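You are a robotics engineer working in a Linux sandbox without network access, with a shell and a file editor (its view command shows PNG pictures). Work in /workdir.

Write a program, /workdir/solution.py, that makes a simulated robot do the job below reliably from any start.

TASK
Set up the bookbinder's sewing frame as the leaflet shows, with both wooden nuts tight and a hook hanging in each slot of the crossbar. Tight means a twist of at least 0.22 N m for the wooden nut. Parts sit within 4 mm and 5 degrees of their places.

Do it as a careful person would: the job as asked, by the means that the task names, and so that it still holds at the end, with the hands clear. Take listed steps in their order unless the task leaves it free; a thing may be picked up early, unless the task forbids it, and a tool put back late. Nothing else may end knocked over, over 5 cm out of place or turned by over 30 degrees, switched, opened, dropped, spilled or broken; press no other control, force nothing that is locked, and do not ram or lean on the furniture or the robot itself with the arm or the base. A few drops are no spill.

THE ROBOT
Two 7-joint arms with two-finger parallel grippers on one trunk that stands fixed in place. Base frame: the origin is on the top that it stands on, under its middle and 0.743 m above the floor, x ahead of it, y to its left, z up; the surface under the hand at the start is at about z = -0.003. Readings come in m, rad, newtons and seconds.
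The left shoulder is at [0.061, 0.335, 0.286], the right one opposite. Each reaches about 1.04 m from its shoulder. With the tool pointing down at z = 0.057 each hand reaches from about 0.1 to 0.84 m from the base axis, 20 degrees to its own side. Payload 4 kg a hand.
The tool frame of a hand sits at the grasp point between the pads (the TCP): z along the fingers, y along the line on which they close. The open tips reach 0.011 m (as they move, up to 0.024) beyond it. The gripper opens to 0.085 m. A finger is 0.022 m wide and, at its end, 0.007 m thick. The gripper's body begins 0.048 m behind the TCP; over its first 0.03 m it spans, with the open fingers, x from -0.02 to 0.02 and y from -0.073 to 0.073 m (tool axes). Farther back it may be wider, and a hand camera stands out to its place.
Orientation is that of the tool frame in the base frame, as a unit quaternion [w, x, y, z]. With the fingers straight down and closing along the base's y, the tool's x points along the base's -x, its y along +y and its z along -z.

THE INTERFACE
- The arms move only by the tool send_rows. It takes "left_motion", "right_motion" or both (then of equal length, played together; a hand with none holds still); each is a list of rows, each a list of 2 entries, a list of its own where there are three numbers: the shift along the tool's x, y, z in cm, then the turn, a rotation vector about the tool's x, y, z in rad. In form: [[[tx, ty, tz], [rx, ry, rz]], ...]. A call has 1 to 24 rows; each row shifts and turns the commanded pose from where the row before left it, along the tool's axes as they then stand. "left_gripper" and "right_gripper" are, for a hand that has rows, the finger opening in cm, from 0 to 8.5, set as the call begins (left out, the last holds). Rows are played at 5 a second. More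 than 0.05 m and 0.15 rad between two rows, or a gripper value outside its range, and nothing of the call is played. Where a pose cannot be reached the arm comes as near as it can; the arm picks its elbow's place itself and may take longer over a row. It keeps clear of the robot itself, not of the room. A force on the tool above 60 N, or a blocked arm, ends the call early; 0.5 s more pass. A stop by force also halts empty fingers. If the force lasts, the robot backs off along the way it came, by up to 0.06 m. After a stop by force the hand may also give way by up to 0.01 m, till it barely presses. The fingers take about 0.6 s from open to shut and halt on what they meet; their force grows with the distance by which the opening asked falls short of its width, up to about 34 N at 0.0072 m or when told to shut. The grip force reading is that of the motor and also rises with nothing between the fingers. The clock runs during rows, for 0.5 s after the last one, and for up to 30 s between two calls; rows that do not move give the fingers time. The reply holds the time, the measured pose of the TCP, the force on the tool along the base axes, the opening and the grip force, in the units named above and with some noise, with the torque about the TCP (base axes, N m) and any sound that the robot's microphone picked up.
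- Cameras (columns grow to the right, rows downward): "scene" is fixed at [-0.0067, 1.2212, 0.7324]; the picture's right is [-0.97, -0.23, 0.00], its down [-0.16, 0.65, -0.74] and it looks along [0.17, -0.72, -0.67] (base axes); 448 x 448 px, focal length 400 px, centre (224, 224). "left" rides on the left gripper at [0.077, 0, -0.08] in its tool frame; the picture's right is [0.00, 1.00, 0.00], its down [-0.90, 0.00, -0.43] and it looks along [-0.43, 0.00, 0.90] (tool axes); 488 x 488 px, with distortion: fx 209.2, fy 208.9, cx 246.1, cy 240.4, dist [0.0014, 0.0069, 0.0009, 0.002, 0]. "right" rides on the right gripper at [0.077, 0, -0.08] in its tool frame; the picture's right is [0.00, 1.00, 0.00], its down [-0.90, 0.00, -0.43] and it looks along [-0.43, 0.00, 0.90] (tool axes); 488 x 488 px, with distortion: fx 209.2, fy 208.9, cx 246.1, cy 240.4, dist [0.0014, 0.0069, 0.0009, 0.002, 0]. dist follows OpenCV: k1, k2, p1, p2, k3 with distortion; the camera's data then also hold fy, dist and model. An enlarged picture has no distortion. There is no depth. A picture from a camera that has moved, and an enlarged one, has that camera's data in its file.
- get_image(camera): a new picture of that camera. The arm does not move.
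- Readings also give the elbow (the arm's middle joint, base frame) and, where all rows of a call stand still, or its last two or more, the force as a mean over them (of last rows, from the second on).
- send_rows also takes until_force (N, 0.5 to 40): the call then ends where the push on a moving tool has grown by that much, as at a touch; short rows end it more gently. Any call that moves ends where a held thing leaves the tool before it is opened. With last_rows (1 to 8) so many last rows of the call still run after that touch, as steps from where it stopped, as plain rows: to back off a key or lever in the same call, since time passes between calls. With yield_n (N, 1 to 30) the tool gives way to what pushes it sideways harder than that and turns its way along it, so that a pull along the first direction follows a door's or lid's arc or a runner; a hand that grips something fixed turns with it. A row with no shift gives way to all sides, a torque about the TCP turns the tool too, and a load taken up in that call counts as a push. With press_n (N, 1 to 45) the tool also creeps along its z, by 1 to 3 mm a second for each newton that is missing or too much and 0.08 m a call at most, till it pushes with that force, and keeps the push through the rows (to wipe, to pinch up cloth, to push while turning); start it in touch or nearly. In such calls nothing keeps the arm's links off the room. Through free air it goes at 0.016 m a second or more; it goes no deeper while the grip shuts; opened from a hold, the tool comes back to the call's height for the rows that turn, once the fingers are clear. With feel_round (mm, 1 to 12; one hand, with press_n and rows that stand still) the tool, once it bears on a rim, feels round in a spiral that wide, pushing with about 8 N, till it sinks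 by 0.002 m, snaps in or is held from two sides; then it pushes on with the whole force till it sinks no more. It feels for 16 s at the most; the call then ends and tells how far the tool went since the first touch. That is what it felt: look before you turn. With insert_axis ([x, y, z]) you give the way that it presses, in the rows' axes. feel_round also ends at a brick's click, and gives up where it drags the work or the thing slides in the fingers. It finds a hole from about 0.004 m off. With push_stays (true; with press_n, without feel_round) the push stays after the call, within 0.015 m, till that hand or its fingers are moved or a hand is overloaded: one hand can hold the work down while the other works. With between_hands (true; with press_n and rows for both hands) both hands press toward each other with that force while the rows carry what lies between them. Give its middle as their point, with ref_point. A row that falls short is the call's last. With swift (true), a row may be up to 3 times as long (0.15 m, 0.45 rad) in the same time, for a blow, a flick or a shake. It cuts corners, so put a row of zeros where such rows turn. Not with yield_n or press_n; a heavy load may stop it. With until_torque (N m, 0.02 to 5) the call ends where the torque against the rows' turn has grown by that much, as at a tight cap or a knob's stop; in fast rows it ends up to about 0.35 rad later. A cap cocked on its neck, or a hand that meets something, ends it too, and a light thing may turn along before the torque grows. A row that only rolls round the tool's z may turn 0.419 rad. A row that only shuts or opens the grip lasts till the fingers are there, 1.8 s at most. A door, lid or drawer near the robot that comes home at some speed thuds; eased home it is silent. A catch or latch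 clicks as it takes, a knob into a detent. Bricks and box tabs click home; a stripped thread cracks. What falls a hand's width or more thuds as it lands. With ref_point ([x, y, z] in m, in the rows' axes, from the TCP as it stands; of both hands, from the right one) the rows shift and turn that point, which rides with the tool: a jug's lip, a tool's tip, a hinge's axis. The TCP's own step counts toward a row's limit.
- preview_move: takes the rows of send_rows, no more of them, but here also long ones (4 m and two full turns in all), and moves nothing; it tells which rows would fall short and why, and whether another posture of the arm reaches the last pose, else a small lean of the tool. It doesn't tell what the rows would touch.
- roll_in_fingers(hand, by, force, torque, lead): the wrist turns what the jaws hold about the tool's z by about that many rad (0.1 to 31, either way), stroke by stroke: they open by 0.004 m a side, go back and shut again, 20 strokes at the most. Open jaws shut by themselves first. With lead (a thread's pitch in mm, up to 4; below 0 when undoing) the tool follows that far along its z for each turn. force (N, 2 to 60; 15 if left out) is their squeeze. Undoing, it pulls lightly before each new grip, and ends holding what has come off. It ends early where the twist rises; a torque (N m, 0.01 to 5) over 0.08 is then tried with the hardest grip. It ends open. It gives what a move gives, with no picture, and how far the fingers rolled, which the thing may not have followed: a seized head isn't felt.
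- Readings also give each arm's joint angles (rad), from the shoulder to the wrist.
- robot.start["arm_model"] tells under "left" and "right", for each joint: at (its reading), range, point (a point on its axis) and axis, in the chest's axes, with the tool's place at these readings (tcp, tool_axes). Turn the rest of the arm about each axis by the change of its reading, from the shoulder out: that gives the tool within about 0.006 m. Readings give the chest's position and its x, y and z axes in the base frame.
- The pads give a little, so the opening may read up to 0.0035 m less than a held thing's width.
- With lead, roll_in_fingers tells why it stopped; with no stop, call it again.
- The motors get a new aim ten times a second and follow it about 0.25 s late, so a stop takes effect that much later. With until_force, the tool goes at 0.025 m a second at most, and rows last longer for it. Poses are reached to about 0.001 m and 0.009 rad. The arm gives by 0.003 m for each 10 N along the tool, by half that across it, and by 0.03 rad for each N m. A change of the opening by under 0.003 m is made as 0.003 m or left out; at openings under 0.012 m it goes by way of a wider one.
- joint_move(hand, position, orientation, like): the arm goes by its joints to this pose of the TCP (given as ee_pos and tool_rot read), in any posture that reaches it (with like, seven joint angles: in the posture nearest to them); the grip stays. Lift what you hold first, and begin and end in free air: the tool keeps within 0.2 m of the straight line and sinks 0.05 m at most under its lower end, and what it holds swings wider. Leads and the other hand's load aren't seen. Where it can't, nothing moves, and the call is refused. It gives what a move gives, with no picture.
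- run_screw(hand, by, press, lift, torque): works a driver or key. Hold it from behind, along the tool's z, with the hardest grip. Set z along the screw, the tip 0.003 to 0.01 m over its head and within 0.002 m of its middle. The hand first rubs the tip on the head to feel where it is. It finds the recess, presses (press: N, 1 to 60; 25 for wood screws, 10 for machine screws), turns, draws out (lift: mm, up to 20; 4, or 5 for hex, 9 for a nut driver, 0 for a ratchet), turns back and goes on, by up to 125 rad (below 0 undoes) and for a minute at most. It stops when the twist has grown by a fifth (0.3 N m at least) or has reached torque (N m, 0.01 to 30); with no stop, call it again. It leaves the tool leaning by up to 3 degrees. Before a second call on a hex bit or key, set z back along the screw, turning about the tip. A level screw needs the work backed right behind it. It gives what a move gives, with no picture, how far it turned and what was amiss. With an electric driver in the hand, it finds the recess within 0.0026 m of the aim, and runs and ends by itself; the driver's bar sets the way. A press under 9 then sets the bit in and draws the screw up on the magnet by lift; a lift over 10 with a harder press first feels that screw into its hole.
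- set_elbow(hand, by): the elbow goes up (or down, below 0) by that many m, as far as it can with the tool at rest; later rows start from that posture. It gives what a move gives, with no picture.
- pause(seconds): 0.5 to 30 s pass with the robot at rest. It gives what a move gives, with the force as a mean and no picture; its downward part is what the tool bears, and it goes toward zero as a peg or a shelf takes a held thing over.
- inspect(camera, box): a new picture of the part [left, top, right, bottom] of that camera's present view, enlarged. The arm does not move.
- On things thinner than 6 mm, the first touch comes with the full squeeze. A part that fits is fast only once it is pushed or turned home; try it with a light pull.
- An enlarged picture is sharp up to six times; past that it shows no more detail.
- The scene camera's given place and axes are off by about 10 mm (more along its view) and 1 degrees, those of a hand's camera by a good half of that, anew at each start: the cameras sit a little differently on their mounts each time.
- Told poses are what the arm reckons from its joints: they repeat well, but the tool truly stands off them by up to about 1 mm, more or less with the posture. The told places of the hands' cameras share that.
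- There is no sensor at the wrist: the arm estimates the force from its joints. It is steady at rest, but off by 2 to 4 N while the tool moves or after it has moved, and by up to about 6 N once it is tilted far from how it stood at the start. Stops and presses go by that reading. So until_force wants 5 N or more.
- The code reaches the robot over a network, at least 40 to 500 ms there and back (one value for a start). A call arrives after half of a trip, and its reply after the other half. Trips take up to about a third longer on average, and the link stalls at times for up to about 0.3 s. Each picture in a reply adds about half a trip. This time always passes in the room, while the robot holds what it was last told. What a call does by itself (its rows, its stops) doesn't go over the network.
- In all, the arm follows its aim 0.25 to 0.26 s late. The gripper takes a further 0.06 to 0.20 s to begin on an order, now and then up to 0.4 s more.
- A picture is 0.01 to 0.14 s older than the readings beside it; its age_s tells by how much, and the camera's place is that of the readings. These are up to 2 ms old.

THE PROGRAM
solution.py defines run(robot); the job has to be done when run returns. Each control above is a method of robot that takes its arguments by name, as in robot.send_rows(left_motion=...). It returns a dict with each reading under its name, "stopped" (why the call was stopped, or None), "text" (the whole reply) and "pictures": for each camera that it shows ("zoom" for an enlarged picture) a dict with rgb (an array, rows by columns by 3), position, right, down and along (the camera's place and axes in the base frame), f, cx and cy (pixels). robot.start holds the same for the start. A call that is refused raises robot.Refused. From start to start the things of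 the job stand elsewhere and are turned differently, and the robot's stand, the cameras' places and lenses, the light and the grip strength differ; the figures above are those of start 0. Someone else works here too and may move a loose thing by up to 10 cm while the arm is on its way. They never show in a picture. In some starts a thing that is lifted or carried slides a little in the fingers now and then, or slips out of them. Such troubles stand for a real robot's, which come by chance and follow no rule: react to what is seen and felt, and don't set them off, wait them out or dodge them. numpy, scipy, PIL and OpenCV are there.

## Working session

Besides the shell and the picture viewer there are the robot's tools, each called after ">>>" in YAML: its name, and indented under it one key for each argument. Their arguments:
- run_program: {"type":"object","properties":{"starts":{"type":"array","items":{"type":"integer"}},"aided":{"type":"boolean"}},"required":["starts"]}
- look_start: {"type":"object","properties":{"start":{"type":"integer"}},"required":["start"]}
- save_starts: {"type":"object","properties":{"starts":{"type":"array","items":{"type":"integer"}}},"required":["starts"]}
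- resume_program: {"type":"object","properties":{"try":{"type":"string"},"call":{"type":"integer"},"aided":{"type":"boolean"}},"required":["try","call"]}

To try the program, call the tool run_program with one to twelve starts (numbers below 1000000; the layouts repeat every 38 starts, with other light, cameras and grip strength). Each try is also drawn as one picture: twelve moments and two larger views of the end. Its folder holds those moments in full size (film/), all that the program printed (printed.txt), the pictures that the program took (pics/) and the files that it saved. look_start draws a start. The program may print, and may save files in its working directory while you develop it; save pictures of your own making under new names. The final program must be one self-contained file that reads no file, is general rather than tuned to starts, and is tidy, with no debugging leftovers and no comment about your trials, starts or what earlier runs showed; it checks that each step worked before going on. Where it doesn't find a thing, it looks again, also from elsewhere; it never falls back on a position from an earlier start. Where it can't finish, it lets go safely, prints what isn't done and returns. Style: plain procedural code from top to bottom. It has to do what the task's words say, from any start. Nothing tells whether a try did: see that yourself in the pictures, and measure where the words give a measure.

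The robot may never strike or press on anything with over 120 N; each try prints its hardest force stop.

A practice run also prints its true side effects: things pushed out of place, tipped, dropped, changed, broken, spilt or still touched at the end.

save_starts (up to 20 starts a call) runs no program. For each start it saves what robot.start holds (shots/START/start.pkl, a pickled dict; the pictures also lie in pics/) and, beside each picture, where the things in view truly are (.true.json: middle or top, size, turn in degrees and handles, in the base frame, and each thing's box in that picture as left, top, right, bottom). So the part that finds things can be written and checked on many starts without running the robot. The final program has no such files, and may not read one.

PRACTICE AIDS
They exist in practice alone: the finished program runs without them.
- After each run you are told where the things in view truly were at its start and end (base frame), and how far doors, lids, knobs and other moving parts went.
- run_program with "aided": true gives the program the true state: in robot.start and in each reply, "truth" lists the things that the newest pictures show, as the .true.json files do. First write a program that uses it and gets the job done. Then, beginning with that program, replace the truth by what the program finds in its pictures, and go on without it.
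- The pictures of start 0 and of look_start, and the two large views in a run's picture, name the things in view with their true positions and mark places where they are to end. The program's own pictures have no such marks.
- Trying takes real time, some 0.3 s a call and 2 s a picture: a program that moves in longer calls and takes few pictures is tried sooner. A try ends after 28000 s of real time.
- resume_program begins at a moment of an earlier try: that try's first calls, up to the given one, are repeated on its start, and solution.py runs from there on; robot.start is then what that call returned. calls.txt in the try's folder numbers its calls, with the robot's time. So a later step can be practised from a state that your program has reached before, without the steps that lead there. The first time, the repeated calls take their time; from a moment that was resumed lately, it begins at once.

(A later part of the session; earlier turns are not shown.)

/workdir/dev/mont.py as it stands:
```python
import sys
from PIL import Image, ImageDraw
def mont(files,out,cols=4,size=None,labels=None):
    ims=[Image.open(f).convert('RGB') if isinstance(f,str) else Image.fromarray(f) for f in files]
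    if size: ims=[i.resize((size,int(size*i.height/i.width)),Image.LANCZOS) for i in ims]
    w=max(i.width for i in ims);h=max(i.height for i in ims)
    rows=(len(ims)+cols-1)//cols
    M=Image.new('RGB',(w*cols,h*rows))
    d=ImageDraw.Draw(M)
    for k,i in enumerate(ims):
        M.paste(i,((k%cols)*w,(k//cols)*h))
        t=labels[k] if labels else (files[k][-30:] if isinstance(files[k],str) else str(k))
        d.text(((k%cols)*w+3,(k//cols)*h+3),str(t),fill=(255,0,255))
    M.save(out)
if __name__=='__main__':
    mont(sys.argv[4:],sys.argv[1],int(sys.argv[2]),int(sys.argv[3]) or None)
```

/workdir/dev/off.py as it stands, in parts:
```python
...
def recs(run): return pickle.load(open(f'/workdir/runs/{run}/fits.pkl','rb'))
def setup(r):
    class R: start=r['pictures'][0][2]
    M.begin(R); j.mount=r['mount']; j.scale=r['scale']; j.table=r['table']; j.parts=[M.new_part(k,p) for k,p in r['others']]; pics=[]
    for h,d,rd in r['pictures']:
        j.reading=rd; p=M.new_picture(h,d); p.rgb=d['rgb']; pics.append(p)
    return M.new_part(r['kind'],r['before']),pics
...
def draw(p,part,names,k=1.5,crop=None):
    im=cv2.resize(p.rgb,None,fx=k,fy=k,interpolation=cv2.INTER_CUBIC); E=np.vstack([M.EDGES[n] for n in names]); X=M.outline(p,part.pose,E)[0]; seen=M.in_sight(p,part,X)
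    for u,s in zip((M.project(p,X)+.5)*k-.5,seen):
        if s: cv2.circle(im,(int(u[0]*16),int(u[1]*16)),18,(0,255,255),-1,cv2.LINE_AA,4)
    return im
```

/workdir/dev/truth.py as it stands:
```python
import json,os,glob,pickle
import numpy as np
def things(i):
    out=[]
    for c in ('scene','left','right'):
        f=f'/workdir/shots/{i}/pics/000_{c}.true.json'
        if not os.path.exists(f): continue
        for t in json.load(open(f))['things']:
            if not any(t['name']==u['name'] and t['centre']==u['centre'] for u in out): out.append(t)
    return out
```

```bash
cd /workdir; cat src/f_do.py; cat dev/wrap.py dev/off.py dev/build.py solution.py
```

```text
# ---------------------------------------------------------------- looking closely

CLOSE_UPS = {"upright": [[0, 0, 0.185, 0.04], [0, 0, 0.02, 0.04]], "crossbar": [[0, 0, 0.02, 0.09]],
             "nut": [[0, 0, 0.012, 0.04]], "hook": [[0, 0, -0.015, 0.05]]}
CLOSE_REACHES = (0.008, 0.004, 0.002, 0.001)
LEAST_SUPPORT = 0.5


def close_ups(part):
    return moved(part.pose, np.array(CLOSE_UPS[part.kind]) * job.scale)


def measure(part, poses, pictures, leeway, names):
    """Fits a part to close pictures, an upright's tenon included; returns the support."""
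    support = best_fit(part, poses, pictures, leeway, CLOSE_REACHES, names)
    if part.kind == "upright" and not part.seat:
        best_fit(part, part.pose @ turns(6, np.pi / 2), pictures, [0, 0, 0, 0, 0, 0, 0.15, 0], CLOSE_REACHES[1:], ["tenon"])
    return support


def measure_resting(hand, part):
    """Measures a part that rests on something; tells whether it is there."""
    names = [part.kind] + ["rail"] * (part.kind == "hook")
    pictures, before = look(hand, close_ups(part)), part.pose
    support = measure(part, [before], pictures, [0.005, 0.005, 0.002, 0, 0, 0.1, 0, 0], names)
    if support < LEAST_SUPPORT:
        part.pose = before
    return support >= LEAST_SUPPORT


def measure_held(hand, pictures):
    """Measures how the part sits in the fingers, where it may have slid and turned."""
    part, tool = job.held[hand], tool_now(hand)
    pads = shift(z=tip_length(opening_now(hand)) - PAD)
    poses = tool @ pads @ turn("y", np.array([0, -0.07, 0.07, -0.15, 0.15])) @ inv(pads) @ part.in_hand
    names = [part.kind] + ["wire"] * (part.kind == "hook")
    if measure(part, poses, pictures, [0.002, 0.002, 0.002, 0.03, 0.03, 0.03, 0, 0], names) < LEAST_SUPPORT:
        raise Trouble(f"the {part.kind} is not to be seen in the fingers")
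    part.in_hand = inv(tool) @ part.pose


def measure_base(base, pictures):
    """Measures the bed or the seated crossbar; what is built on it goes along."""
    before = base.pose
    if fit(base, pictures, [0.004, 0.004, 0, 0, 0, 0.02, 0, 0], CLOSE_REACHES, [base.kind]) < 0.7:
        base.pose = before
        raise Trouble(f"the {base.kind} is not where it was")
    for part in job.parts:
        if part.seat and part.seat.base is base:
            part.pose = base.pose @ inv(before) @ part.pose


def lose(part):
    """Forgets a part, so that it is sought anew around where it last was."""
    job.parts = [other for other in job.parts if other is not part]
    job.held = {hand: None if held is part else held for hand, held in job.held.items()}
    job.lost_at = part.pose[:2, 3]


# ---------------------------------------------------------------- handling the parts

def pick_up(part, seat):
    """Goes over a part, measures it, grips it so that it can reach the seat, and lifts it; returns the hand."""
    measured = False
    for _ in range(4):
        cost, hand, grasp = plan_move(part, part.pose, goals_of(seat))
        if np.isinf(cost):
            raise Trouble(f"no grasp takes the {part.kind} to its place")
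        hover = shift(z=HOVER) @ grasp
        change = inv(job.aim[hand]) @ hover
        if measured and norm(change[:3, 3]) < 0.02 and norm(rotation_vector(change)) < 0.35:
            break
        park(OTHER[hand])
        travel(hand, hover)
        measured = measure_resting(hand, part)
        if not measured:
            job.doubts.append(part.pose[:3, 3])
            lose(part)
            raise Trouble(f"the {part.kind} is not where it was")
    else:
        raise Trouble(f"the {part.kind} keeps moving")
    width = grip_width(part.kind, part.pose)
    slide(hand, hover, **{hand + "_gripper": 100 * (width + SPARE)})
    if slide(hand, grasp, 0.005, until_force=7) and tool_now(hand)[2, 3] > grasp[2, 3] + 0.003:
        raise Trouble(f"the fingers met something on their way to the {part.kind}")
    set_grip(hand, 0)
    if not -0.005 < opening_now(hand) - width < 0.002:
        set_grip(hand, width + SPARE)
        raise Trouble(f"the fingers missed the {part.kind}")
    job.held[hand], part.home, part.in_hand, part.width = part, part.pose, inv(grasp) @ part.pose, width
    if slide(hand, shift(z=HOVER + 0.02) @ grasp, 0.01):
        raise Trouble(f"lifting the {part.kind} was stopped: {job.reading['stopped']}")
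    return hand


def lower(hand, goal, entry):
    """Lowers the held part toward goal, truing its line on the way; returns how far it stops above goal."""
    part, correction = job.held[hand], np.zeros(2)
    for height in entry + np.array([0.024, 0.016, 0.009, 0.004]):
        slide(hand, shift(*correction, height) @ goal @ inv(part.in_hand), 0.015)
        tip = apply(inv(goal) @ tool_now(hand) @ part.in_hand, np.array([[0, 0, -entry * (part.kind == "hook")]]))[0]
        correction -= goal[:2, :2] @ tip[:2]
    slide(hand, shift(*correction, -0.003) @ goal @ inv(part.in_hand), 0.003, until_force=6)
    return (tool_now(hand) @ part.in_hand)[2, 3] - goal[2, 3]


def put_down(hand, seat):
    """Carries the held part over its seat, measures both, lowers it home and lets go."""
    part = job.held[hand]
    costs = place_cost(hand, goals_of(seat) @ inv(part.in_hand), part.width, part)
    if np.isinf(costs.min()):
        raise Trouble(f"the {part.kind} cannot reach its place as it is held")
    way_round = costs.argmin()
    travel(hand, shift(z=seat.entry + HOVER - 0.02) @ goals_of(seat)[way_round] @ inv(part.in_hand))
    for _ in range(4):
        part.pose = tool_now(hand) @ part.in_hand
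        pictures = look(hand, np.vstack([close_ups(part), [*goals_of(seat)[0, :2, 3], goals_of(seat)[0, 2, 3] + seat.entry * (part.kind == "upright"), 0.045]]))
        measure_held(hand, pictures)
        if seat.base:
            measure_base(seat.base, pictures)
        goal = min(goals_of(seat), key=lambda goal: norm(rotation_vector(inv(goal) @ part.pose)))
        short = lower(hand, goal, seat.entry)
        if short < (0.012 if part.kind == "nut" else 0.004):
            break
        print(f"the {part.kind} stopped {1000 * short:.0f} mm short")
        slide(hand, shift(z=seat.entry + HOVER - 0.02) @ goal @ inv(part.in_hand))
    else:
        raise Trouble(f"the {part.kind} does not go in")
    part.pose, part.seat = shift(z=max(short, 0)) @ goal, seat if seat.base else None
    set_grip(hand, part.width + SPARE)
    job.held[hand] = None
    slide(hand, shift(z=HOVER) @ job.aim[hand], 0.015)
    set_grip(hand, WIDE_OPEN)
    if not measure_resting(hand, part):
        raise Trouble(f"the {part.kind} is not in its place")


def tighten(nut):
    """Turns a nut down stroke by stroke, until the twist has stopped two strokes in a row."""
    hand, stroke = plan_turning(nut)
    park(OTHER[hand])
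    travel(hand, shift(z=HOVER) @ stroke[0])
    if not measure_resting(hand, nut):
        raise Trouble("the nut is not on its pin")
    stroke = shift(*(nut.pose - goals_of(nut.seat)[0])[:2, 3]) @ stroke
    sinking = shift(z=-np.arange(len(stroke)) * 0.1 * PITCH / (2 * np.pi)) @ stroke
    opening = grip_width("nut", nut.pose) + SPARE
    set_grip(hand, opening)
    if slide(hand, stroke[0], 0.005, until_force=7):
        raise Trouble("the fingers met something on their way to the nut")
    stops = 0
    for _ in range(550 // len(stroke)):
        set_grip(hand, 0)
        stops = stops + 1 if follow(hand, sinking[1:], until_torque=0.35) else 0
        set_grip(hand, opening)
        if stops == 2:
            nut.tight = True
            break
        reached = norm(rotation_vector(inv(stroke) @ job.aim[hand]), axis=1).argmin()
        follow(hand, stroke[reached::-1])
    slide(hand, shift(z=HOVER) @ job.aim[hand], 0.015)
    set_grip(hand, WIDE_OPEN)
    measure_resting(hand, nut)
    if not nut.tight:
        raise Trouble("the nut does not come tight")


# ---------------------------------------------------------------- the job

def open_seats():
    """The empty seats of the leaflet's next step."""
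    bar = next(iter(parts_of("crossbar")), None)
    steps = [("upright", job.bed, shift(POST_X, 0, -TENON)), ("crossbar", job.bed, shift([0], 0, SHOULDER_HEIGHT - TENON)),
             ("nut", bar, shift(POST_X, 0, BAR_HEIGHT)), ("hook", bar, shift(SLOT_X, 0, BAR_HEIGHT))]
    for kind, base, poses in steps:
        taken = [part.seat.pose for part in parts_of(kind) if part.seat]
        seats = [new_seat(kind, base, pose) for pose in sized(poses) if all(norm(pose - other) > 0.02 for other in taken)]
        if seats:
            return seats
    return []


def next_step():
    """Does the next thing that the job needs; returns False if nothing is left."""
    if job.bed is None:
        survey()
        find_bed()
        take_stock()
        return True
    for nut in parts_of("nut"):
        if nut.seat and not nut.tight:
            tighten(nut)
            return True
    seats = open_seats()
    if not seats:
        return False
    loose = [part for part in parts_of(seats[0].kind) if not part.seat]
    if len(loose) < len(seats):
        spot, job.lost_at = job.lost_at, None
        survey() if spot is None else survey(spot, 0.3)
        take_stock()
        if len(parts_of(seats[0].kind)) < COUNT[seats[0].kind]:
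            raise Trouble(f"a {seats[0].kind} is not to be seen")
        return True
    hand = next((hand for hand in SIDE if job.held[hand]), None)
    cost, part, seat = min(((plan_for(part, seat), part, seat) for part in ([job.held[hand]] if hand else loose)
                            for seat in seats), key=lambda option: option[0])
    if np.isinf(cost):
        seat = spare_seat(part, seat)
    put_down(hand or pick_up(part, seat), seat)
    return True


def back_off():
    """After trouble: takes the hands up from the work and forgets what has left the fingers."""
    for hand in SIDE:
        part = job.held[hand]
        if part and opening_now(hand) < part.width - 0.006:
            part.pose = tool_now(hand) @ part.in_hand
            lose(part)
        if not job.parked[hand]:
            slide(hand, shift(z=0.05) @ job.aim[hand], 0.015)
        if job.held[hand] is None:
            set_grip(hand, WIDE_OPEN)


def run(robot):
    begin(robot)
    while job.troubles < 12:
        try:
            if not next_step():
                break
        except Trouble as trouble:
            print("Trouble:", trouble)
            job.troubles += 1
            back_off()
    for hand in SIDE:
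        park(hand)
"""Development wrapper: runs dev/main.py, logs against the truth and saves what the fits saw."""
import sys,pickle,time,traceback,copy,os
import numpy as np
np.set_printoptions(precision=1,suppress=True,linewidth=200,legacy='1.25')
NAME={'bed':'sewing frame bed','upright':'frame upright','crossbar':'crossbar','nut':'wooden nut','hook':'tape hook'}
CENTRE={'bed':(0,-.049,-.017),'upright':(0,0,.10625),'crossbar':(0,0,.01),'nut':(0,0,.0125),'hook':(0,0,-.018)}
def go(robot,M,stop_after=None,max_trouble=99):
    j=M.job; log=open('log.txt','w'); truth={'now':[],'all':[]}; recs=[]; t0=time.time()
    def L(*a): print('%6.1f'%j.reading.get('time',0),*a,file=log,flush=True)
    class Spy:
        start=robot.start; Refused=robot.Refused
        def __getattr__(s,name):
            f=getattr(robot,name)
            def g(**kw):
                try: r=f(**kw)
                except robot.Refused as e:
                    h=kw.get('hand'); L('REFUSED',name,e,h and j.reading[h+'_joint angles'],np.round(kw.get('like',0),2).tolist()); raise
                if r.get('truth') and r.get('pictures'):
                    if name!='inspect': truth['now']=list(r['truth'])
                    for t in r['truth']:
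                        if not any(t['name']==u['name'] and np.allclose(t['centre'],u['centre'],atol=.003) for u in truth['all']): truth['all'].append(t)
                if name in('send_rows','joint_move','roll_in_fingers'):
                    h=kw.get('hand') or ('left' if 'left_motion' in kw else 'right')
                    extra=[l[:170] for l in r['text'].split('\n') if l and not l.startswith(('left_','right_','chest','time','left joints','right joints','stopped'))]
                    opts={k:v for k,v in kw.items() if k not in(h+'_motion','hand','position','orientation','like')}
                    if r['stopped'] or extra or opts: print('%6.1f'%r['time'],'  ',name[:5],h[0],opts,'p',r[h+'_ee_pos'],'F',r[h+'_force'],'M',r[h+'_moment'],'w',r[h+'_grip_width'],(r['stopped'] or '').replace('the force on the tool changed by as much as was asked','force')[:200],extra or '',file=log,flush=True)
                return r
            return g
    np_=M.new_picture
    def new_picture(hand,data):
        p=np_(hand,data); p.data=dict(data,rgb=np.asarray(data['rgb'],np.uint8)); p.reading={k:v for k,v in j.reading.items() if k not in('pictures','text','truth')}; return p
    M.new_picture=new_picture
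    def err(part):
        c=M.apply(part.pose,np.array([CENTRE[part.kind]])*j.scale)[0]; ts=[t for t in truth['now'] if t['name']==NAME[part.kind]] or [t for t in truth['all'] if t['name']==NAME[part.kind]]
        if not ts: return 'at %s'%(c*1000)
        t=min(ts,key=lambda t:np.linalg.norm(c-t['centre'])); sym={'upright':90,'nut':1}.get(part.kind,180); yaw=np.degrees(np.arctan2(part.pose[1,0],part.pose[0,0]))
        return 'at %s err %s yaw %.1f tilt %.1f/%s'%((c*1000).round(),(c-t['centre'])*1000,(yaw-t['yaw']+sym/2)%sym-sym/2,np.degrees(np.arccos(min(1,part.pose[2,2]))),t['tilt'])
    def record(tag,part,before,pictures,support):
        L(tag,part.kind,'sup %.2f'%support,'moved',(part.pose-before)[:3,3]*1000,err(part))
        recs.append(dict(tag=tag,kind=part.kind,before=before,after=part.pose,support=support,pictures=[(p.hand,p.data,p.reading) for p in pictures],truth=truth['now'],scale=j.scale,table=j.table,mount=dict(j.mount),others=[(q.kind,q.pose) for q in j.parts if q is not part]))
    me=M.measure
    def measure(part,poses,pictures,*a,**k):
        b=poses[0]; s=me(part,poses,pictures,*a,**k); record('held' if any(part is q for q in j.held.values()) else 'rest',part,b,pictures,s); return s
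    M.measure=measure
    mb=M.measure_base
    def measure_base(base,pictures,*a):
        b=base.pose; f=M.fit; got=[]
        M.fit=lambda *a:(got.append(f(*a)),got[-1])[1]
        try: return mb(base,pictures,*a)
        finally: M.fit=f; record('base',base,b,pictures,max(got,default=0))
    M.measure_base=measure_base
    ts=M.take_stock; surveys=[]
    def take_stock():
        known=list(j.parts); snap=dict(raw=[(p.hand,p.data,p.reading) for p in j.pictures],depths=[p.depth for p in j.pictures],votes=list(j.votes),cloud=j.cloud,mount=dict(j.mount),known_free=j.known_free,reading=j.pictures[-1].reading if j.pictures else None,truth=list(truth['all']),scale=j.scale,table=j.table,parts=[(q.kind,q.pose) for q in j.parts])
        pickle.dump(snap,open('survey%s.pkl'%(len(surveys) or ''),'wb')); surveys.append(1); ts(); truth['now']=[]
        L('stock scale %.4f table %.1f'%(j.scale,j.table*1000),'bed',err(j.bed))
        for p in j.parts:
            if not any(p is q for q in known): L('  found',p.kind,err(p))
    M.take_stock=take_stock
    def traced(name,show=lambda r:''):
        f=getattr(M,name)
        def g(*a,**k):
            L('>',name,*[x if isinstance(x,str) else getattr(x,'kind','') for x in a])
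            try: r=f(*a,**k)
            except M.Trouble as e: L('!!',name,e); raise
            if show(r): L('<',name,show(r))
            return r
        setattr(M,name,g)
    for n in('survey','put_down','tighten'): traced(n)
    traced('pick_up',lambda h:'%s tilt %.0f'%(h,np.degrees(M.tilt_of(j.aim[h])))); traced('lower',lambda r:'short %.1f'%(r*1000))
    traced('plan_turning',lambda r:'%s tilt %.0f n %d'%(r[0],np.degrees(M.tilt_of(r[1][0])),len(r[1])))
    bo=M.back_off; count=[]
    def back_off(*a):
        count.append(1)
        if len(count)>max_trouble: raise KeyboardInterrupt
        return bo(*a)
    M.back_off=back_off
    try: M.run(Spy())
    except KeyboardInterrupt: print('stopped by the wrapper')
    except Exception: traceback.print_exc(file=log); print(traceback.format_exc()[-400:])
    pickle.dump(recs,open('fits.pkl','wb')); L('end; real %.0f s, cpu %.0f s'%(time.time()-t0,time.process_time()))
import sys,os; sys.path.insert(0,'/workdir/dev'); os.system('python /workdir/dev/build.py')
import main as M, pickle, numpy as np, time, cv2, glob
from mont import mont
from truth import things
np.set_printoptions(precision=4,suppress=True,linewidth=200,legacy='1.25')
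j=M.job
def load(run):
    d=pickle.load(open(f'/workdir/runs/{run}/survey.pkl','rb'))
    class R: start=d['reading']
    M.begin(R); j.mount=d['mount']; j.votes=d['votes'] if 'depths' in d else []; j.cloud=d['cloud']; j.known_free=d['known_free']
    for hand,data,reading in d['raw']:
        j.reading=reading; p=M.new_picture(hand,data); p.rgb=data['rgb']
        if 'depths' in d: p.depth=d['depths'][len(j.pictures)]; j.pictures.append(p)
        else: M.add_to_map(p)
    if 'depths' not in d:
        d['depths']=[p.depth for p in j.pictures]; d['votes']=j.votes; pickle.dump(d,open(f'/workdir/runs/{run}/survey.pkl','wb'))
    j.reading=d['reading']; M.rebuild_map()
    T=list(d['truth']); i=int(run.split('start')[1])%38
    for t in things(i if i!=9 else 47):
        if not any(t['name']==u['name'] and np.allclose(t['centre'][:2],u['centre'][:2],atol=.004) for u in T): T.append(t)
    return T
def topview(T=(),k=2):
    X=j.cloud; H=np.full((220,140),-1.,np.float32); i=np.round((X[:,1]+1)/.01).astype(int); c=np.round((X[:,0]+.3)/.01).astype(int); ok=(i>=0)&(c>=0)&(i<220)&(c<140)
    np.maximum.at(H,(i[ok],c[ok]),X[ok,2]); v=cv2.applyColorMap(np.clip((H+.05)*255/.35,0,255).astype(np.uint8),cv2.COLORMAP_TURBO)[...,::-1]*(H>-.5)[...,None]
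    G=M.grid(np.arange(220)*.01-1,np.arange(140)*.01-.3)[:,::-1]; out=((G@j.room[:,:2].T+j.room[:,2]).max(1)>0).reshape(220,140); v[out&(H<-.5)]=70
    v=cv2.resize(v.astype(np.uint8),None,fx=k,fy=k,interpolation=0); px=lambda p:(int((p[0]+.305)*100*k),int((p[1]+1.005)*100*k))
    for t in T:
        if t['name'] in('wooden nut','frame upright','crossbar','tape hook'): cv2.circle(v,px(t['centre']),4,(255,255,255))
    for p in j.pictures: cv2.circle(v,px(p.pose[:3,3]),1,(255,0,255),-1)
    return np.ascontiguousarray(v[::-1])
RUNS=sorted([f.split('/')[3] for f in glob.glob('/workdir/runs/014_*/survey.pkl')],key=lambda r:int(r.split('start')[1]))

NAME={'bed':'sewing frame bed','upright':'frame upright','crossbar':'crossbar','nut':'wooden nut','hook':'tape hook'}
def truepose(kind,t,s):
    c=np.array(t['centre']); T=M.shift(*c)@M.turn('z',np.radians(t['yaw']))
    if kind=='upright' and t['tilt']>45: T=T@M.turn('x',-np.pi/2)
    return T@M.shift(*(np.array({'bed':(0,.049,.017),'upright':(0,0,-.10625),'crossbar':(0,0,-.01),'nut':(0,0,-.0125),'hook':(0,0,.018)}[kind])*s))
def tscale(T): b=[t for t in T if t['name']=='sewing frame bed'][0]; return b['size'][0]/.34,b['foot_top_z'][0]

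def recs(run): return pickle.load(open(f'/workdir/runs/{run}/fits.pkl','rb'))
def setup(r):
    class R: start=r['pictures'][0][2]
    M.begin(R); j.mount=r['mount']; j.scale=r['scale']; j.table=r['table']; j.parts=[M.new_part(k,p) for k,p in r['others']]; pics=[]
    for h,d,rd in r['pictures']:
        j.reading=rd; p=M.new_picture(h,d); p.rgb=d['rgb']; pics.append(p)
    return M.new_part(r['kind'],r['before']),pics
def true_of(r):
    ts=[t for t in r['truth'] if t['name']==NAME[r['kind']]]
    return min((truepose(r['kind'],t,r['scale']) for t in ts),key=lambda P:np.linalg.norm(P[:3,3]-r['after'][:3,3])) if ts else None
def draw(p,part,names,k=1.5,crop=None):
    im=cv2.resize(p.rgb,None,fx=k,fy=k,interpolation=cv2.INTER_CUBIC); E=np.vstack([M.EDGES[n] for n in names]); X=M.outline(p,part.pose,E)[0]; seen=M.in_sight(p,part,X)
    for u,s in zip((M.project(p,X)+.5)*k-.5,seen):
        if s: cv2.circle(im,(int(u[0]*16),int(u[1]*16)),18,(0,255,255),-1,cv2.LINE_AA,4)
    return im
import glob
open('/workdir/dev/main.py','w').write(''.join(open(f).read() for f in sorted(glob.glob('/workdir/src/*.py'))))
import sys; sys.path.insert(0,'/workdir/dev')
import main as M, wrap
def run(robot): wrap.go(robot,M,max_trouble=2)
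```

```bash
cd /workdir; ls runs | tail -30; cat runs/016_start0/log.txt | cut -c1-220
```

```text
004_start4
005_start4
006_start4
007_start4
009_start8
010_start4
011_start23
012_start23
013_start0
013_start13
013_start2
013_start7
014_start13
014_start14
014_start17
014_start2
014_start24
014_start26
014_start3
014_start36
014_start4
014_start5
014_start7
014_start8
015_start0
015_start23
015_start4
016_start0
016_start23
016_start4
   0.0 > survey
 118.1 stock scale 0.9898 table -2.9 bed at [342. 372.  14.] err [ 0.6  0.3 -0. ] yaw 0.0 tilt 0.0/0
 118.1   found crossbar at [371. 647.   7.] err [ 0.6  1.  -0.4] yaw 0.4 tilt 0.0/0
 118.1   found upright at [313. 547. 102.] err [1.1 0.7 0.1] yaw 37.0 tilt 0.0/0
 118.1   found upright at [ 71. 580. 102.] err [0.5 0.4 0.1] yaw -24.0 tilt 0.0/0
 118.1   found nut at [185. 898.   8.] err [ 0.4  2.  -1. ] yaw -0.0 tilt 0.0/0
 118.1   found nut at [195. 775.   9.] err [ 0.3  1.1 -0.3] yaw -0.0 tilt 0.0/0
 118.1   found hook at [181. 188.  50.] err [ 0.1  1.5 -2.9] yaw -0.9 tilt 0.0/0
 118.1   found hook at [157.  81.  52.] err [ 1.1  0.2 -1.4] yaw 1.1 tilt 0.0/0
 118.1   found hook at [168. 135.  50.] err [-0.8  0.8 -2.7] yaw 0.8 tilt 0.0/0
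 118.1 > pick_up upright upright
 155.5 rest upright sup 0.87 moved [-0.9  0.1 -1. ] at [ 70. 580. 101.] err [-0.4  0.5 -0.9] yaw 1.5 tilt 0.0/0
 157.5    send_ l {'left_gripper': 2.9856901323693172} p [0.0747, 0.583, 0.2703] F [-1.0, 0.4, -2.3] M [-0.06, 0.04, -0.03] w 0.0296  
 161.1    send_ l {'until_force': 7} p [0.0743, 0.5836, 0.1997] F [-2.6, 0.5, -0.5] M [-0.04, -0.22, -0.01] w 0.0296  
 162.2    send_ l {'left_gripper': 0} p [0.0742, 0.5834, 0.2007] F [-1.5, 0.0, -1.5] M [0.04, 0.0, -0.09] w 0.0133  
 164.8 < pick_up left tilt -26
 164.8 > put_down left upright
 176.9 held upright sup 0.85 moved [-0.3  0.6 -0.5] at [464. 300. 185.] err [ 0.6  1.2 -0.6] yaw -0.5 tilt 0.2/0
 176.9 base bed sup 0.94 moved [-0.4 -0.4  0. ] at [341. 372.  14.] err [ 0.3 -0.2 -0. ] yaw -0.1 tilt 0.0/0
 176.9 > lower left  
 184.1    send_ l {'until_force': 6} p [0.4632, 0.2923, 0.2089] F [-1.2, 1.5, 3.0] M [0.06, -0.09, 0.12] w 0.0133  
 184.1 < lower short -0.8
 185.5    send_ l {'left_gripper': 2.9856901323693172} p [0.4632, 0.2923, 0.2088] F [-0.3, 1.6, -0.3] M [0.01, -0.19, 0.11] w 0.03  
 188.4    send_ l {'left_gripper': 8.5} p [0.4633, 0.2924, 0.2771] F [-2.4, 0.9, -2.8] M [0.34, -0.41, -0.04] w 0.0851  
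 189.5 rest upright sup 0.85 moved [ 0.1  0.6 -2.3] at [463. 299. 108.] err [ 0.2  1.  -2. ] yaw -0.1 tilt 0.0/0
 189.5 > pick_up upright upright
 195.1 rest upright sup 0.89 moved [-0.7 -0.1 -1.3] at [312. 547. 101.] err [ 0.4  0.7 -1.1] yaw 1.6 tilt 0.0/0
 197.1    send_ l {'left_gripper': 2.9856901323693172} p [0.3152, 0.5419, 0.2693] F [-1.5, -0.2, -1.0] M [0.32, -0.28, -0.01] w 0.03  
 200.7    send_ l {'until_force': 7} p [0.3148, 0.5416, 0.2002] F [-1.7, 0.1, 1.4] M [0.06, -0.29, -0.06] w 0.03  
 201.7    send_ l {'left_gripper': 0} p [0.3149, 0.5416, 0.2001] F [-1.6, 0.2, 1.4] M [0.08, -0.3, -0.05] w 0.0133  
 204.2 < pick_up left tilt -26
 204.2 > put_down left upright
 213.9 held upright sup 0.84 moved [0.3 0.7 0.3] at [202. 351. 186.] err [ 0.6  0.1 -0.8] yaw -0.3 tilt 0.5/0
 213.9 base bed sup 0.93 moved [ 0.4 -0.2  0. ] at [342. 372.  14.] err [ 0.6 -0.3 -0. ] yaw 0.0 tilt 0.0/0
 213.9 > lower left  
 221.4    send_ l {'until_force': 6} p [0.2035, 0.353, 0.2078] F [-0.8, -0.9, 0.2] M [0.13, 0.05, -0.12] w 0.0133 stopped in row 11 (left hand): force; the commanded pose now lies on the row's line, as far along as the t
 221.4 < lower short -1.1
 222.6    send_ l {'left_gripper': 2.9856901323693172} p [0.2035, 0.353, 0.2077] F [-0.8, -0.7, -0.3] M [0.16, 0.05, -0.12] w 0.03  
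 225.6    send_ l {'left_gripper': 8.5} p [0.2035, 0.3533, 0.2781] F [-0.7, -0.2, -4.2] M [-0.12, 0.14, -0.18] w 0.0851  
 226.6 rest upright sup 0.86 moved [-0.9 -0.4 -1.6] at [200. 349. 109.] err [ 0.2  0.  -1.4] yaw 0.0 tilt 0.0/0
 226.6 > pick_up crossbar crossbar
 233.4 rest crossbar sup 0.71 moved [-0.8 -0.6 -0.6] at [370. 646.   6.] err [-0.1  0.4 -1. ] yaw 0.4 tilt 0.0/0
 234.5    send_ l {'left_gripper': 4.965247464325485} p [0.3987, 0.6454, 0.0914] F [-0.1, -0.2, 0.8] M [0.15, -0.09, 0.06] w 0.0492  
 238.1    send_ l {'until_force': 7} p [0.3995, 0.6448, 0.0215] F [-2.1, 1.0, -0.7] M [-0.06, -0.36, 0.08] w 0.0492  
 239.2    send_ l {'left_gripper': 0} p [0.3995, 0.6447, 0.0216] F [-2.1, 0.7, 0.0] M [-0.05, -0.03, 0.23] w 0.0337  
 241.9 < pick_up left tilt -0
 241.9 > put_down left crossbar
 249.3 held crossbar sup 0.61 moved [ 0.2 -0.7 -0.1] at [332. 324. 275.] err [-0.7  0.4 -1.6] yaw -0.0 tilt 4.4/0
 249.3 base bed sup 0.49 moved [0. 0. 0.] at [342. 372.  14.] err [ 0.6 -0.3 -0. ] yaw 0.0 tilt 0.0/0
 249.3 !! put_down the bed is not where it was
 252.3    send_ r {'right_gripper': 8.5} p [0.3468, -0.4191, 0.4202] F [0.8, 1.7, 0.2] M [-0.04, 0.23, -0.05] w 0.0851  
 252.3 > put_down left crossbar
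 256.8 held crossbar sup 0.64 moved [ 0.  -1.3  0.7] at [332. 324. 276.] err [-0.5 -0.2 -0.8] yaw -0.0 tilt 3.9/5
 256.8 base bed sup 0.52 moved [0. 0. 0.] at [342. 372.  14.] err [ 0.6 -0.3 -0. ] yaw 0.0 tilt 0.0/0
 256.8 !! put_down the bed is not where it was
 259.8    send_ r {'right_gripper': 8.5} p [0.3468, -0.4191, 0.4202] F [0.7, 1.7, 0.1] M [-0.05, 0.22, -0.05] w 0.0851  
 259.8 > put_down left crossbar
 271.6 held crossbar sup 0.65 moved [1.  1.1 1.1] at [333. 325. 276.] err [ 1.   0.8 -0. ] yaw 0.2 tilt 2.7/9
 271.6 base bed sup 0.45 moved [0. 0. 0.] at [342. 372.  14.] err [ 0.6 -0.3 -0. ] yaw 0.0 tilt 0.0/0
 271.6 !! put_down the bed is not where it was
 271.6 end; real 332 s, cpu 99 s
```

View /workdir/start0/pics/000_scene.png

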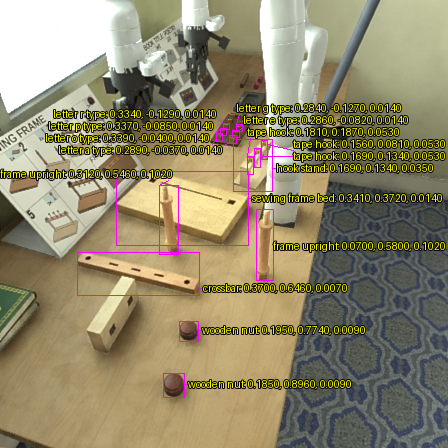

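```bash
cd /workdir; grep -h "held\|lower short\|!!" runs/01[56]_start*/log.txt | cut -c1-200; cat > dev/t7.py <<'E'
from off import *
for run in ['016_start0']:
    for r in recs(run):
        if r['tag']=='held' and r['kind']=='crossbar':
            print([t for t in r['truth'] if t['name']=='crossbar'])
E
cd dev; python t7.py
```

```text
 173.4 held upright sup 0.86 moved [ 0.8  1.9 -0.4] at [464. 301. 184.] err [ 0.6  0.2 -0.8] yaw -0.6 tilt 0.3/0
 180.9 < lower short 0.5
 210.1 held upright sup 0.88 moved [0.4 1.2 0.4] at [203. 351. 185.] err [-0.4  0.6 -0.2] yaw 0.2 tilt 0.4/0
 217.3 < lower short 5.5
 219.6 held upright sup 0.89 moved [ 0.9  1.  -0. ] at [199. 348. 179.] err [ 0.4  0.2 -0.7] yaw -0.1 tilt 0.3/0
 226.4 < lower short 7.8
 228.7 held upright sup 0.88 moved [ 1.4  1.5 -0.2] at [199. 347. 177.] err [ 0.4  0.4 -0.5] yaw -0.1 tilt 0.7/1
 235.5 < lower short 8.7
 237.7 held upright sup 0.87 moved [ 1.2  1.3 -0.1] at [199. 347. 176.] err [ 0.4  0.3 -0.5] yaw -0.3 tilt 0.7/1
 244.6 < lower short 9.0
 245.8 !! put_down the upright does not go in
 251.6 held upright sup 0.31 moved [ 6.9 14.3 -0.1] at [206. 361. 176.] err [  4.4  12.5 -71.6] yaw -26.6 tilt 0.7/2
 251.6 !! pick_up the upright is not where it was
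 274.8 !! pick_up no grasp takes the upright to its place
 172.8 held upright sup 0.90 moved [ 0.6 -0.1  0.2] at [437. 448. 177.] err [ 0.2 -0.1 -1.1] yaw 0.3 tilt 0.0/0
 180.9 < lower short 2.5
 216.8 held upright sup 0.84 moved [-0.2 -0.8  0.6] at [536. 213. 175.] err [ 0.   0.1 -0.4] yaw 0.7 tilt 0.5/0
 225.1 < lower short 6.5
 227.5 held upright sup 0.77 moved [-1.7  2.5  0.3] at [538. 211. 171.] err [-0.3 -0.1 -0. ] yaw 0.4 tilt 0.9/1
 233.9 < lower short 32.9
 236.0 held upright sup 0.80 moved [-3.1  1.1  0.1] at [538. 210. 169.] err [-0.4  0.2 -0.9] yaw 0.7 tilt 1.0/1
 242.5 < lower short 32.6
 244.6 held upright sup 0.82 moved [-3.4  2.6  0.5] at [537. 210. 169.] err [-0.5 -0.6 -1. ] yaw 0.8 tilt 1.7/2
 250.9 < lower short 33.5
 252.0 !! put_down the upright does not go in
 258.5 held upright sup 0.34 moved [-3.  -0.3  0.9] at [535. 210. 170.] err [  0.6  -2.6 -71.1] yaw 21.0 tilt 1.7/5
 258.5 !! pick_up the upright is not where it was
 299.3 !! pick_up no grasp takes the upright to its place
 180.3 held upright sup 0.90 moved [ 0.2 -0.4 -0.5] at [513. 201. 196.] err [ 0.3  0.8 -0.3] yaw 1.0 tilt 0.5/0
 190.7 < lower short 4.9
 193.5 held upright sup 0.86 moved [-0.   0.9 -0.2] at [511. 199. 192.] err [-0.  -0.  -0.3] yaw 1.3 tilt 0.4/1
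 203.6 < lower short 7.0
 206.5 held upright sup 0.88 moved [-0.1  2.5  0.2] at [510. 199. 190.] err [0.4 0.  0.2] yaw 0.6 tilt 1.2/1
 216.5 < lower short 8.1
 219.3 held upright sup 0.87 moved [0.3 3.5 0.5] at [511. 199. 189.] err [ 0.3 -0.   1. ] yaw 0.9 tilt 0.8/1
 229.3 < lower short 8.9
 230.7 !! put_down the upright does not go in
 238.4 held upright sup 0.22 moved [ 3.9  8.9 -0.6] at [516. 208. 188.] err [  4.5   5.8 -69.6] yaw 23.9 tilt 0.8/2
 238.4 !! pick_up the upright is not where it was
 308.3 !! put_down the left arm refused a move: it found no way there; nothing moved
 176.9 held upright sup 0.85 moved [-0.3  0.6 -0.5] at [464. 300. 185.] err [ 0.6  1.2 -0.6] yaw -0.5 tilt 0.2/0
 184.1 < lower short -0.8
 213.9 held upright sup 0.84 moved [0.3 0.7 0.3] at [202. 351. 186.] err [ 0.6  0.1 -0.8] yaw -0.3 tilt 0.5/0
 221.4 < lower short -1.1
 249.3 held crossbar sup 0.61 moved [ 0.2 -0.7 -0.1] at [332. 324. 275.] err [-0.7  0.4 -1.6] yaw -0.0 tilt 4.4/0
 249.3 !! put_down the bed is not where it was
 256.8 held crossbar sup 0.64 moved [ 0.  -1.3  0.7] at [332. 324. 276.] err [-0.5 -0.2 -0.8] yaw -0.0 tilt 3.9/5
 256.8 !! put_down the bed is not where it was
 271.6 held crossbar sup 0.65 moved [1.  1.1 1.1] at [333. 325. 276.] err [ 1.   0.8 -0. ] yaw 0.2 tilt 2.7/9
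 271.6 !! put_down the bed is not where it was
 172.2 held upright sup 0.86 moved [-0.5 -1.4  0.1] at [437. 448. 178.] err [-0.1  0.2 -1.6] yaw 0.1 tilt 0.2/0
 180.2 < lower short -1.9
 215.8 held upright sup 0.77 moved [-2.2  1.3  1.5] at [538. 209. 179.] err [ 2.4 -2.3  0. ] yaw 0.9 tilt 2.8/0
 223.7 < lower short 6.5
 226.0 held upright sup 0.75 moved [-2.2  0.7 -0.8] at [536. 213. 179.] err [ 3.1 -2.3 -0.4] yaw 10.4 tilt 1.1/2
 232.8 < lower short 23.9
 235.2 held upright sup 0.82 moved [ 1.8 -1.2 -1. ] at [533. 213. 177.] err [ 0.1 -1.1 -2.1] yaw 0.4 tilt 3.2/3
 243.1 < lower short -1.8
 264.2 !! pick_up the fingers missed the crossbar
 271.4 !! pick_up the crossbar is not where it was
 345.8 held crossbar sup 0.71 moved [1.3 0.9 0.4] at [487. 330. 265.] err [ 0.1  1.2 -2.4] yaw 0.0 tilt 6.4/0
 345.8 !! put_down the bed is not where it was
 181.7 held upright sup 0.72 moved [1.3 2.3 1.3] at [512. 196. 199.] err [-1.  -3.4  1.5] yaw 1.0 tilt 3.0/0
 191.5 < lower short 13.1
 194.3 held upright sup 0.75 moved [-0.4 -0.1 -0.4] at [511. 200. 198.] err [-0.4 -3.5  0.7] yaw 1.0 tilt 0.4/3
 204.1 < lower short 12.4
 206.9 held upright sup 0.72 moved [0.7 0.8 0.3] at [512. 201. 199.] err [-0.3 -3.9  1.6] yaw 0.9 tilt 0.3/3
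 216.7 < lower short 13.2
 219.7 held upright sup 0.76 moved [ 0.4  1.9 -0.3] at [511. 201. 198.] err [-0.8 -3.5  0.9] yaw 0.3 tilt 0.7/3
 229.5 < lower short 12.6
 230.9 !! put_down the upright does not go in
 244.8 held upright sup 0.77 moved [-0.  -1.8 -1.6] at [512. 201. 197.] err [ 1.9  6.6 -0.2] yaw 1.2 tilt 1.5/3
 254.3 < lower short 15.0
 257.1 held upright sup 0.73 moved [-0.6 -2.7 -0.3] at [511. 198. 198.] err [ 1.7  6.9 -0.9] yaw 1.0 tilt 0.8/3
 266.9 < lower short 13.6
 269.9 held upright sup 0.75 moved [-0.5 -2.3 -0.1] at [510. 198. 199.] err [ 2.   7.1 -1.2] yaw 0.8 tilt 0.8/3
 279.5 < lower short 15.1
 282.4 held upright sup 0.71 moved [-0.8 -4.   0.9] at [509. 196. 199.] err [1.9 6.4 0.5] yaw 1.7 tilt 0.9/3
 291.6 < lower short 23.9
 293.0 !! put_down the upright does not go in
 306.6 held upright sup 0.71 moved [1.3 1.3 0.9] at [511. 200. 199.] err [-1.4 -3.9  1.8] yaw -21.4 tilt 0.2/4
 315.8 < lower short 27.2
 318.6 held upright sup 0.76 moved [-1.2 -0.1  1.1] at [508. 200. 199.] err [ 1.2 -4.   2.4] yaw 0.1 tilt 0.5/4
 328.7 < lower short 15.1
 331.4 held upright sup 0.75 moved [ 0.8  1.9 -0.1] at [509. 200. 199.] err [-0.5 -3.5  2.5] yaw 1.1 tilt 0.5/3
 341.2 < lower short 15.0
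 344.1 held upright sup 0.74 moved [ 0.8  2.9 -0. ] at [509. 201. 199.] err [-0.6 -3.3  2.6] yaw 0.5 tilt 0.9/2
 353.7 < lower short 14.5
 355.1 !! put_down the upright does not go in
[{'name': 'crossbar', 'centre': [0.333, 0.324, 0.277], 'size': [0.316, 0.034, 0.02], 'yaw': -11.0, 'tilt': 0, 'foot_top_z': [0.267, 0.287]}]
[{'name': 'crossbar', 'centre': [0.333, 0.324, 0.277], 'size': [0.316, 0.034, 0.02], 'yaw': -11.0, 'tilt': 5, 'foot_top_z': [0.264, 0.29]}]
[{'name': 'crossbar', 'centre': [0.332, 0.324, 0.276], 'size': [0.316, 0.034, 0.02], 'yaw': 169.0, 'tilt': 9, 'foot_top_z': [0.263, 0.289]}]
```

```bash
cd /workdir; cat runs/016_start4/log.txt | cut -c1-200 | tail -50; cat dev/mont.py
```

```text
 229.5    send_ l {'until_force': 6} p [0.5148, 0.2149, 0.236] F [-1.5, -1.7, -1.5] M [0.12, -0.17, 0.12] w 0.0144 stopped in row 10 (left hand): force; the commanded pose now lies on the row's line, 
 229.5 < lower short 12.6
 230.9 !! put_down the upright does not go in
 233.7    send_ r {'right_gripper': 8.5} p [0.3568, -0.2849, 0.4198] F [-0.3, 1.2, -0.6] M [-0.17, -0.17, 0.16] w 0.0853  
 233.7 > put_down left upright
 244.8 held upright sup 0.77 moved [-0.  -1.8 -1.6] at [512. 201. 197.] err [ 1.9  6.6 -0.2] yaw 1.2 tilt 1.5/3
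 244.8 base bed sup 0.91 moved [-0.1 -0.5  0. ] at [450. 342.  16.] err [-0.8 -0.3  0.5] yaw 0.3 tilt 0.0/0
 244.8 > lower left  
 254.3    send_ l {'until_force': 6} p [0.5068, 0.1803, 0.2398] F [0.2, -1.7, -0.9] M [0.24, -0.05, 0.22] w 0.0144 stopped in row 8 (left hand): force; the commanded pose now lies on the row's line, a
 254.3 < lower short 15.0
 257.1 held upright sup 0.73 moved [-0.6 -2.7 -0.3] at [511. 198. 198.] err [ 1.7  6.9 -0.9] yaw 1.0 tilt 0.8/3
 257.1 base bed sup 0.92 moved [-0.3 -0.2  0. ] at [450. 341.  16.] err [-1.  -0.6  0.5] yaw 0.2 tilt 0.0/0
 257.1 > lower left  
 266.9    send_ l {'until_force': 6} p [0.5062, 0.1819, 0.2386] F [1.1, -0.4, -2.8] M [0.48, 0.36, 0.32] w 0.0144 stopped in row 10 (left hand): force; the commanded pose now lies on the row's line, a
 266.9 < lower short 13.6
 269.9 held upright sup 0.75 moved [-0.5 -2.3 -0.1] at [510. 198. 199.] err [ 2.   7.1 -1.2] yaw 0.8 tilt 0.8/3
 269.9 base bed sup 0.92 moved [-0.7 -0.3  0. ] at [449. 341.  16.] err [-0.6  0.1  0.5] yaw 0.1 tilt 0.0/0
 269.9 > lower left  
 279.5    send_ l {'until_force': 6} p [0.5048, 0.1793, 0.2398] F [1.6, 0.4, -2.0] M [0.13, 0.21, 0.15] w 0.0144 stopped in row 9 (left hand): force; the commanded pose now lies on the row's line, as 
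 279.5 < lower short 15.1
 282.4 held upright sup 0.71 moved [-0.8 -4.   0.9] at [509. 196. 199.] err [1.9 6.4 0.5] yaw 1.7 tilt 0.9/3
 282.4 base bed sup 0.90 moved [-0.7  0.1  0. ] at [449. 341.  16.] err [-1.2  0.1  0.5] yaw -0.1 tilt 0.0/0
 282.4 > lower left  
 291.6    send_ l {'until_force': 6} p [0.5043, 0.1794, 0.2474] F [-1.6, -1.6, 0.8] M [0.22, 0.11, 0.04] w 0.0144 stopped in row 5 (left hand): force; the commanded pose now lies on the row's line, as
 291.6 < lower short 23.9
 293.0 !! put_down the upright does not go in
 295.8    send_ r {'right_gripper': 8.5} p [0.3568, -0.2849, 0.4198] F [-0.3, 1.3, -0.7] M [-0.19, -0.18, 0.14] w 0.0853  
 295.8 > put_down left upright
 306.6 held upright sup 0.71 moved [1.3 1.3 0.9] at [511. 200. 199.] err [-1.4 -3.9  1.8] yaw -21.4 tilt 0.2/4
 306.6 base bed sup 0.91 moved [0.5 0.7 0. ] at [449. 342.  16.] err [-0.6  0.7  0.5] yaw -0.2 tilt 0.0/0
 306.6 > lower left  
 315.8    send_ l {'until_force': 6} p [0.5083, 0.2167, 0.2499] F [-1.1, -1.2, -1.3] M [0.09, 0.07, 0.16] w 0.0144 stopped in row 5 (left hand): force; the commanded pose now lies on the row's line, a
 315.8 < lower short 27.2
 318.6 held upright sup 0.76 moved [-1.2 -0.1  1.1] at [508. 200. 199.] err [ 1.2 -4.   2.4] yaw 0.1 tilt 0.5/4
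 318.6 base bed sup 0.93 moved [ 0.2 -0.3  0. ] at [450. 341.  16.] err [-0.4  0.4  0.5] yaw -0.3 tilt 0.0/0
 318.6 > lower left  
 328.7    send_ l {'until_force': 6} p [0.5138, 0.2144, 0.2368] F [0.0, -2.9, 0.7] M [0.34, 0.08, 0.02] w 0.0144 stopped in row 9 (left hand): force; the commanded pose now lies on the row's line, as 
 328.7 < lower short 15.1
 331.4 held upright sup 0.75 moved [ 0.8  1.9 -0.1] at [509. 200. 199.] err [-0.5 -3.5  2.5] yaw 1.1 tilt 0.5/3
 331.4 base bed sup 0.92 moved [-0.1  0.1  0. ] at [449. 341.  16.] err [-0.6  0.5  0.5] yaw -0.2 tilt 0.0/0
 331.4 > lower left  
 341.2    send_ l {'until_force': 6} p [0.5142, 0.2139, 0.2367] F [-1.4, -1.8, 0.0] M [0.19, -0.28, -0.04] w 0.0144 stopped in row 9 (left hand): force; the commanded pose now lies on the row's line, 
 341.2 < lower short 15.0
 344.1 held upright sup 0.74 moved [ 0.8  2.9 -0. ] at [509. 201. 199.] err [-0.6 -3.3  2.6] yaw 0.5 tilt 0.9/2
 344.1 base bed sup 0.91 moved [-0.1  0.4  0. ] at [449. 342.  16.] err [-0.7  0.9  0.5] yaw -0.2 tilt 0.0/0
 344.1 > lower left  
 353.7    send_ l {'until_force': 6} p [0.5134, 0.2147, 0.236] F [-1.9, -0.7, 0.6] M [0.14, -0.14, 0.24] w 0.0144 stopped in row 9 (left hand): force; the commanded pose now lies on the row's line, as
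 353.7 < lower short 14.5
 355.1 !! put_down the upright does not go in
 355.1 end; real 405 s, cpu 89 s
import sys
from PIL import Image, ImageDraw
def mont(files,out,cols=4,size=None,labels=None):
    ims=[Image.open(f).convert('RGB') if isinstance(f,str) else Image.fromarray(f) for f in files]
    if size: ims=[i.resize((size,int(size*i.height/i.width)),Image.LANCZOS) for i in ims]
    w=max(i.width for i in ims);h=max(i.height for i in ims)
    rows=(len(ims)+cols-1)//cols
    M=Image.new('RGB',(w*cols,h*rows))
    d=ImageDraw.Draw(M)
    for k,i in enumerate(ims):
        M.paste(i,((k%cols)*w,(k//cols)*h))
        t=labels[k] if labels else (files[k][-30:] if isinstance(files[k],str) else str(k))
        d.text(((k%cols)*w+3,(k//cols)*h+3),str(t),fill=(255,0,255))
    M.save(out)
if __name__=='__main__':
    mont(sys.argv[4:],sys.argv[1],int(sys.argv[2]),int(sys.argv[3]) or None)
```

```bash
cd /workdir/dev; cat > t7.py <<'E'
from off import *
ims=[]
for run,k in [('016_start4',0),('016_start23',1)]:
    r=[r for r in recs(run) if r['tag']=='held'][k]
    part,pics=setup(r)
    for P in (r['before'],r['after']):
        part.pose=P
        ims.append(draw(pics[2],part,['upright','tenon'],1))
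    ims.append(draw(pics[1],part,['upright','tenon'],1))
    ims.append(pics[0].rgb)
mont(ims,'/tmp/a.png',4)
E
python t7.py
```

```text
(no output)
```

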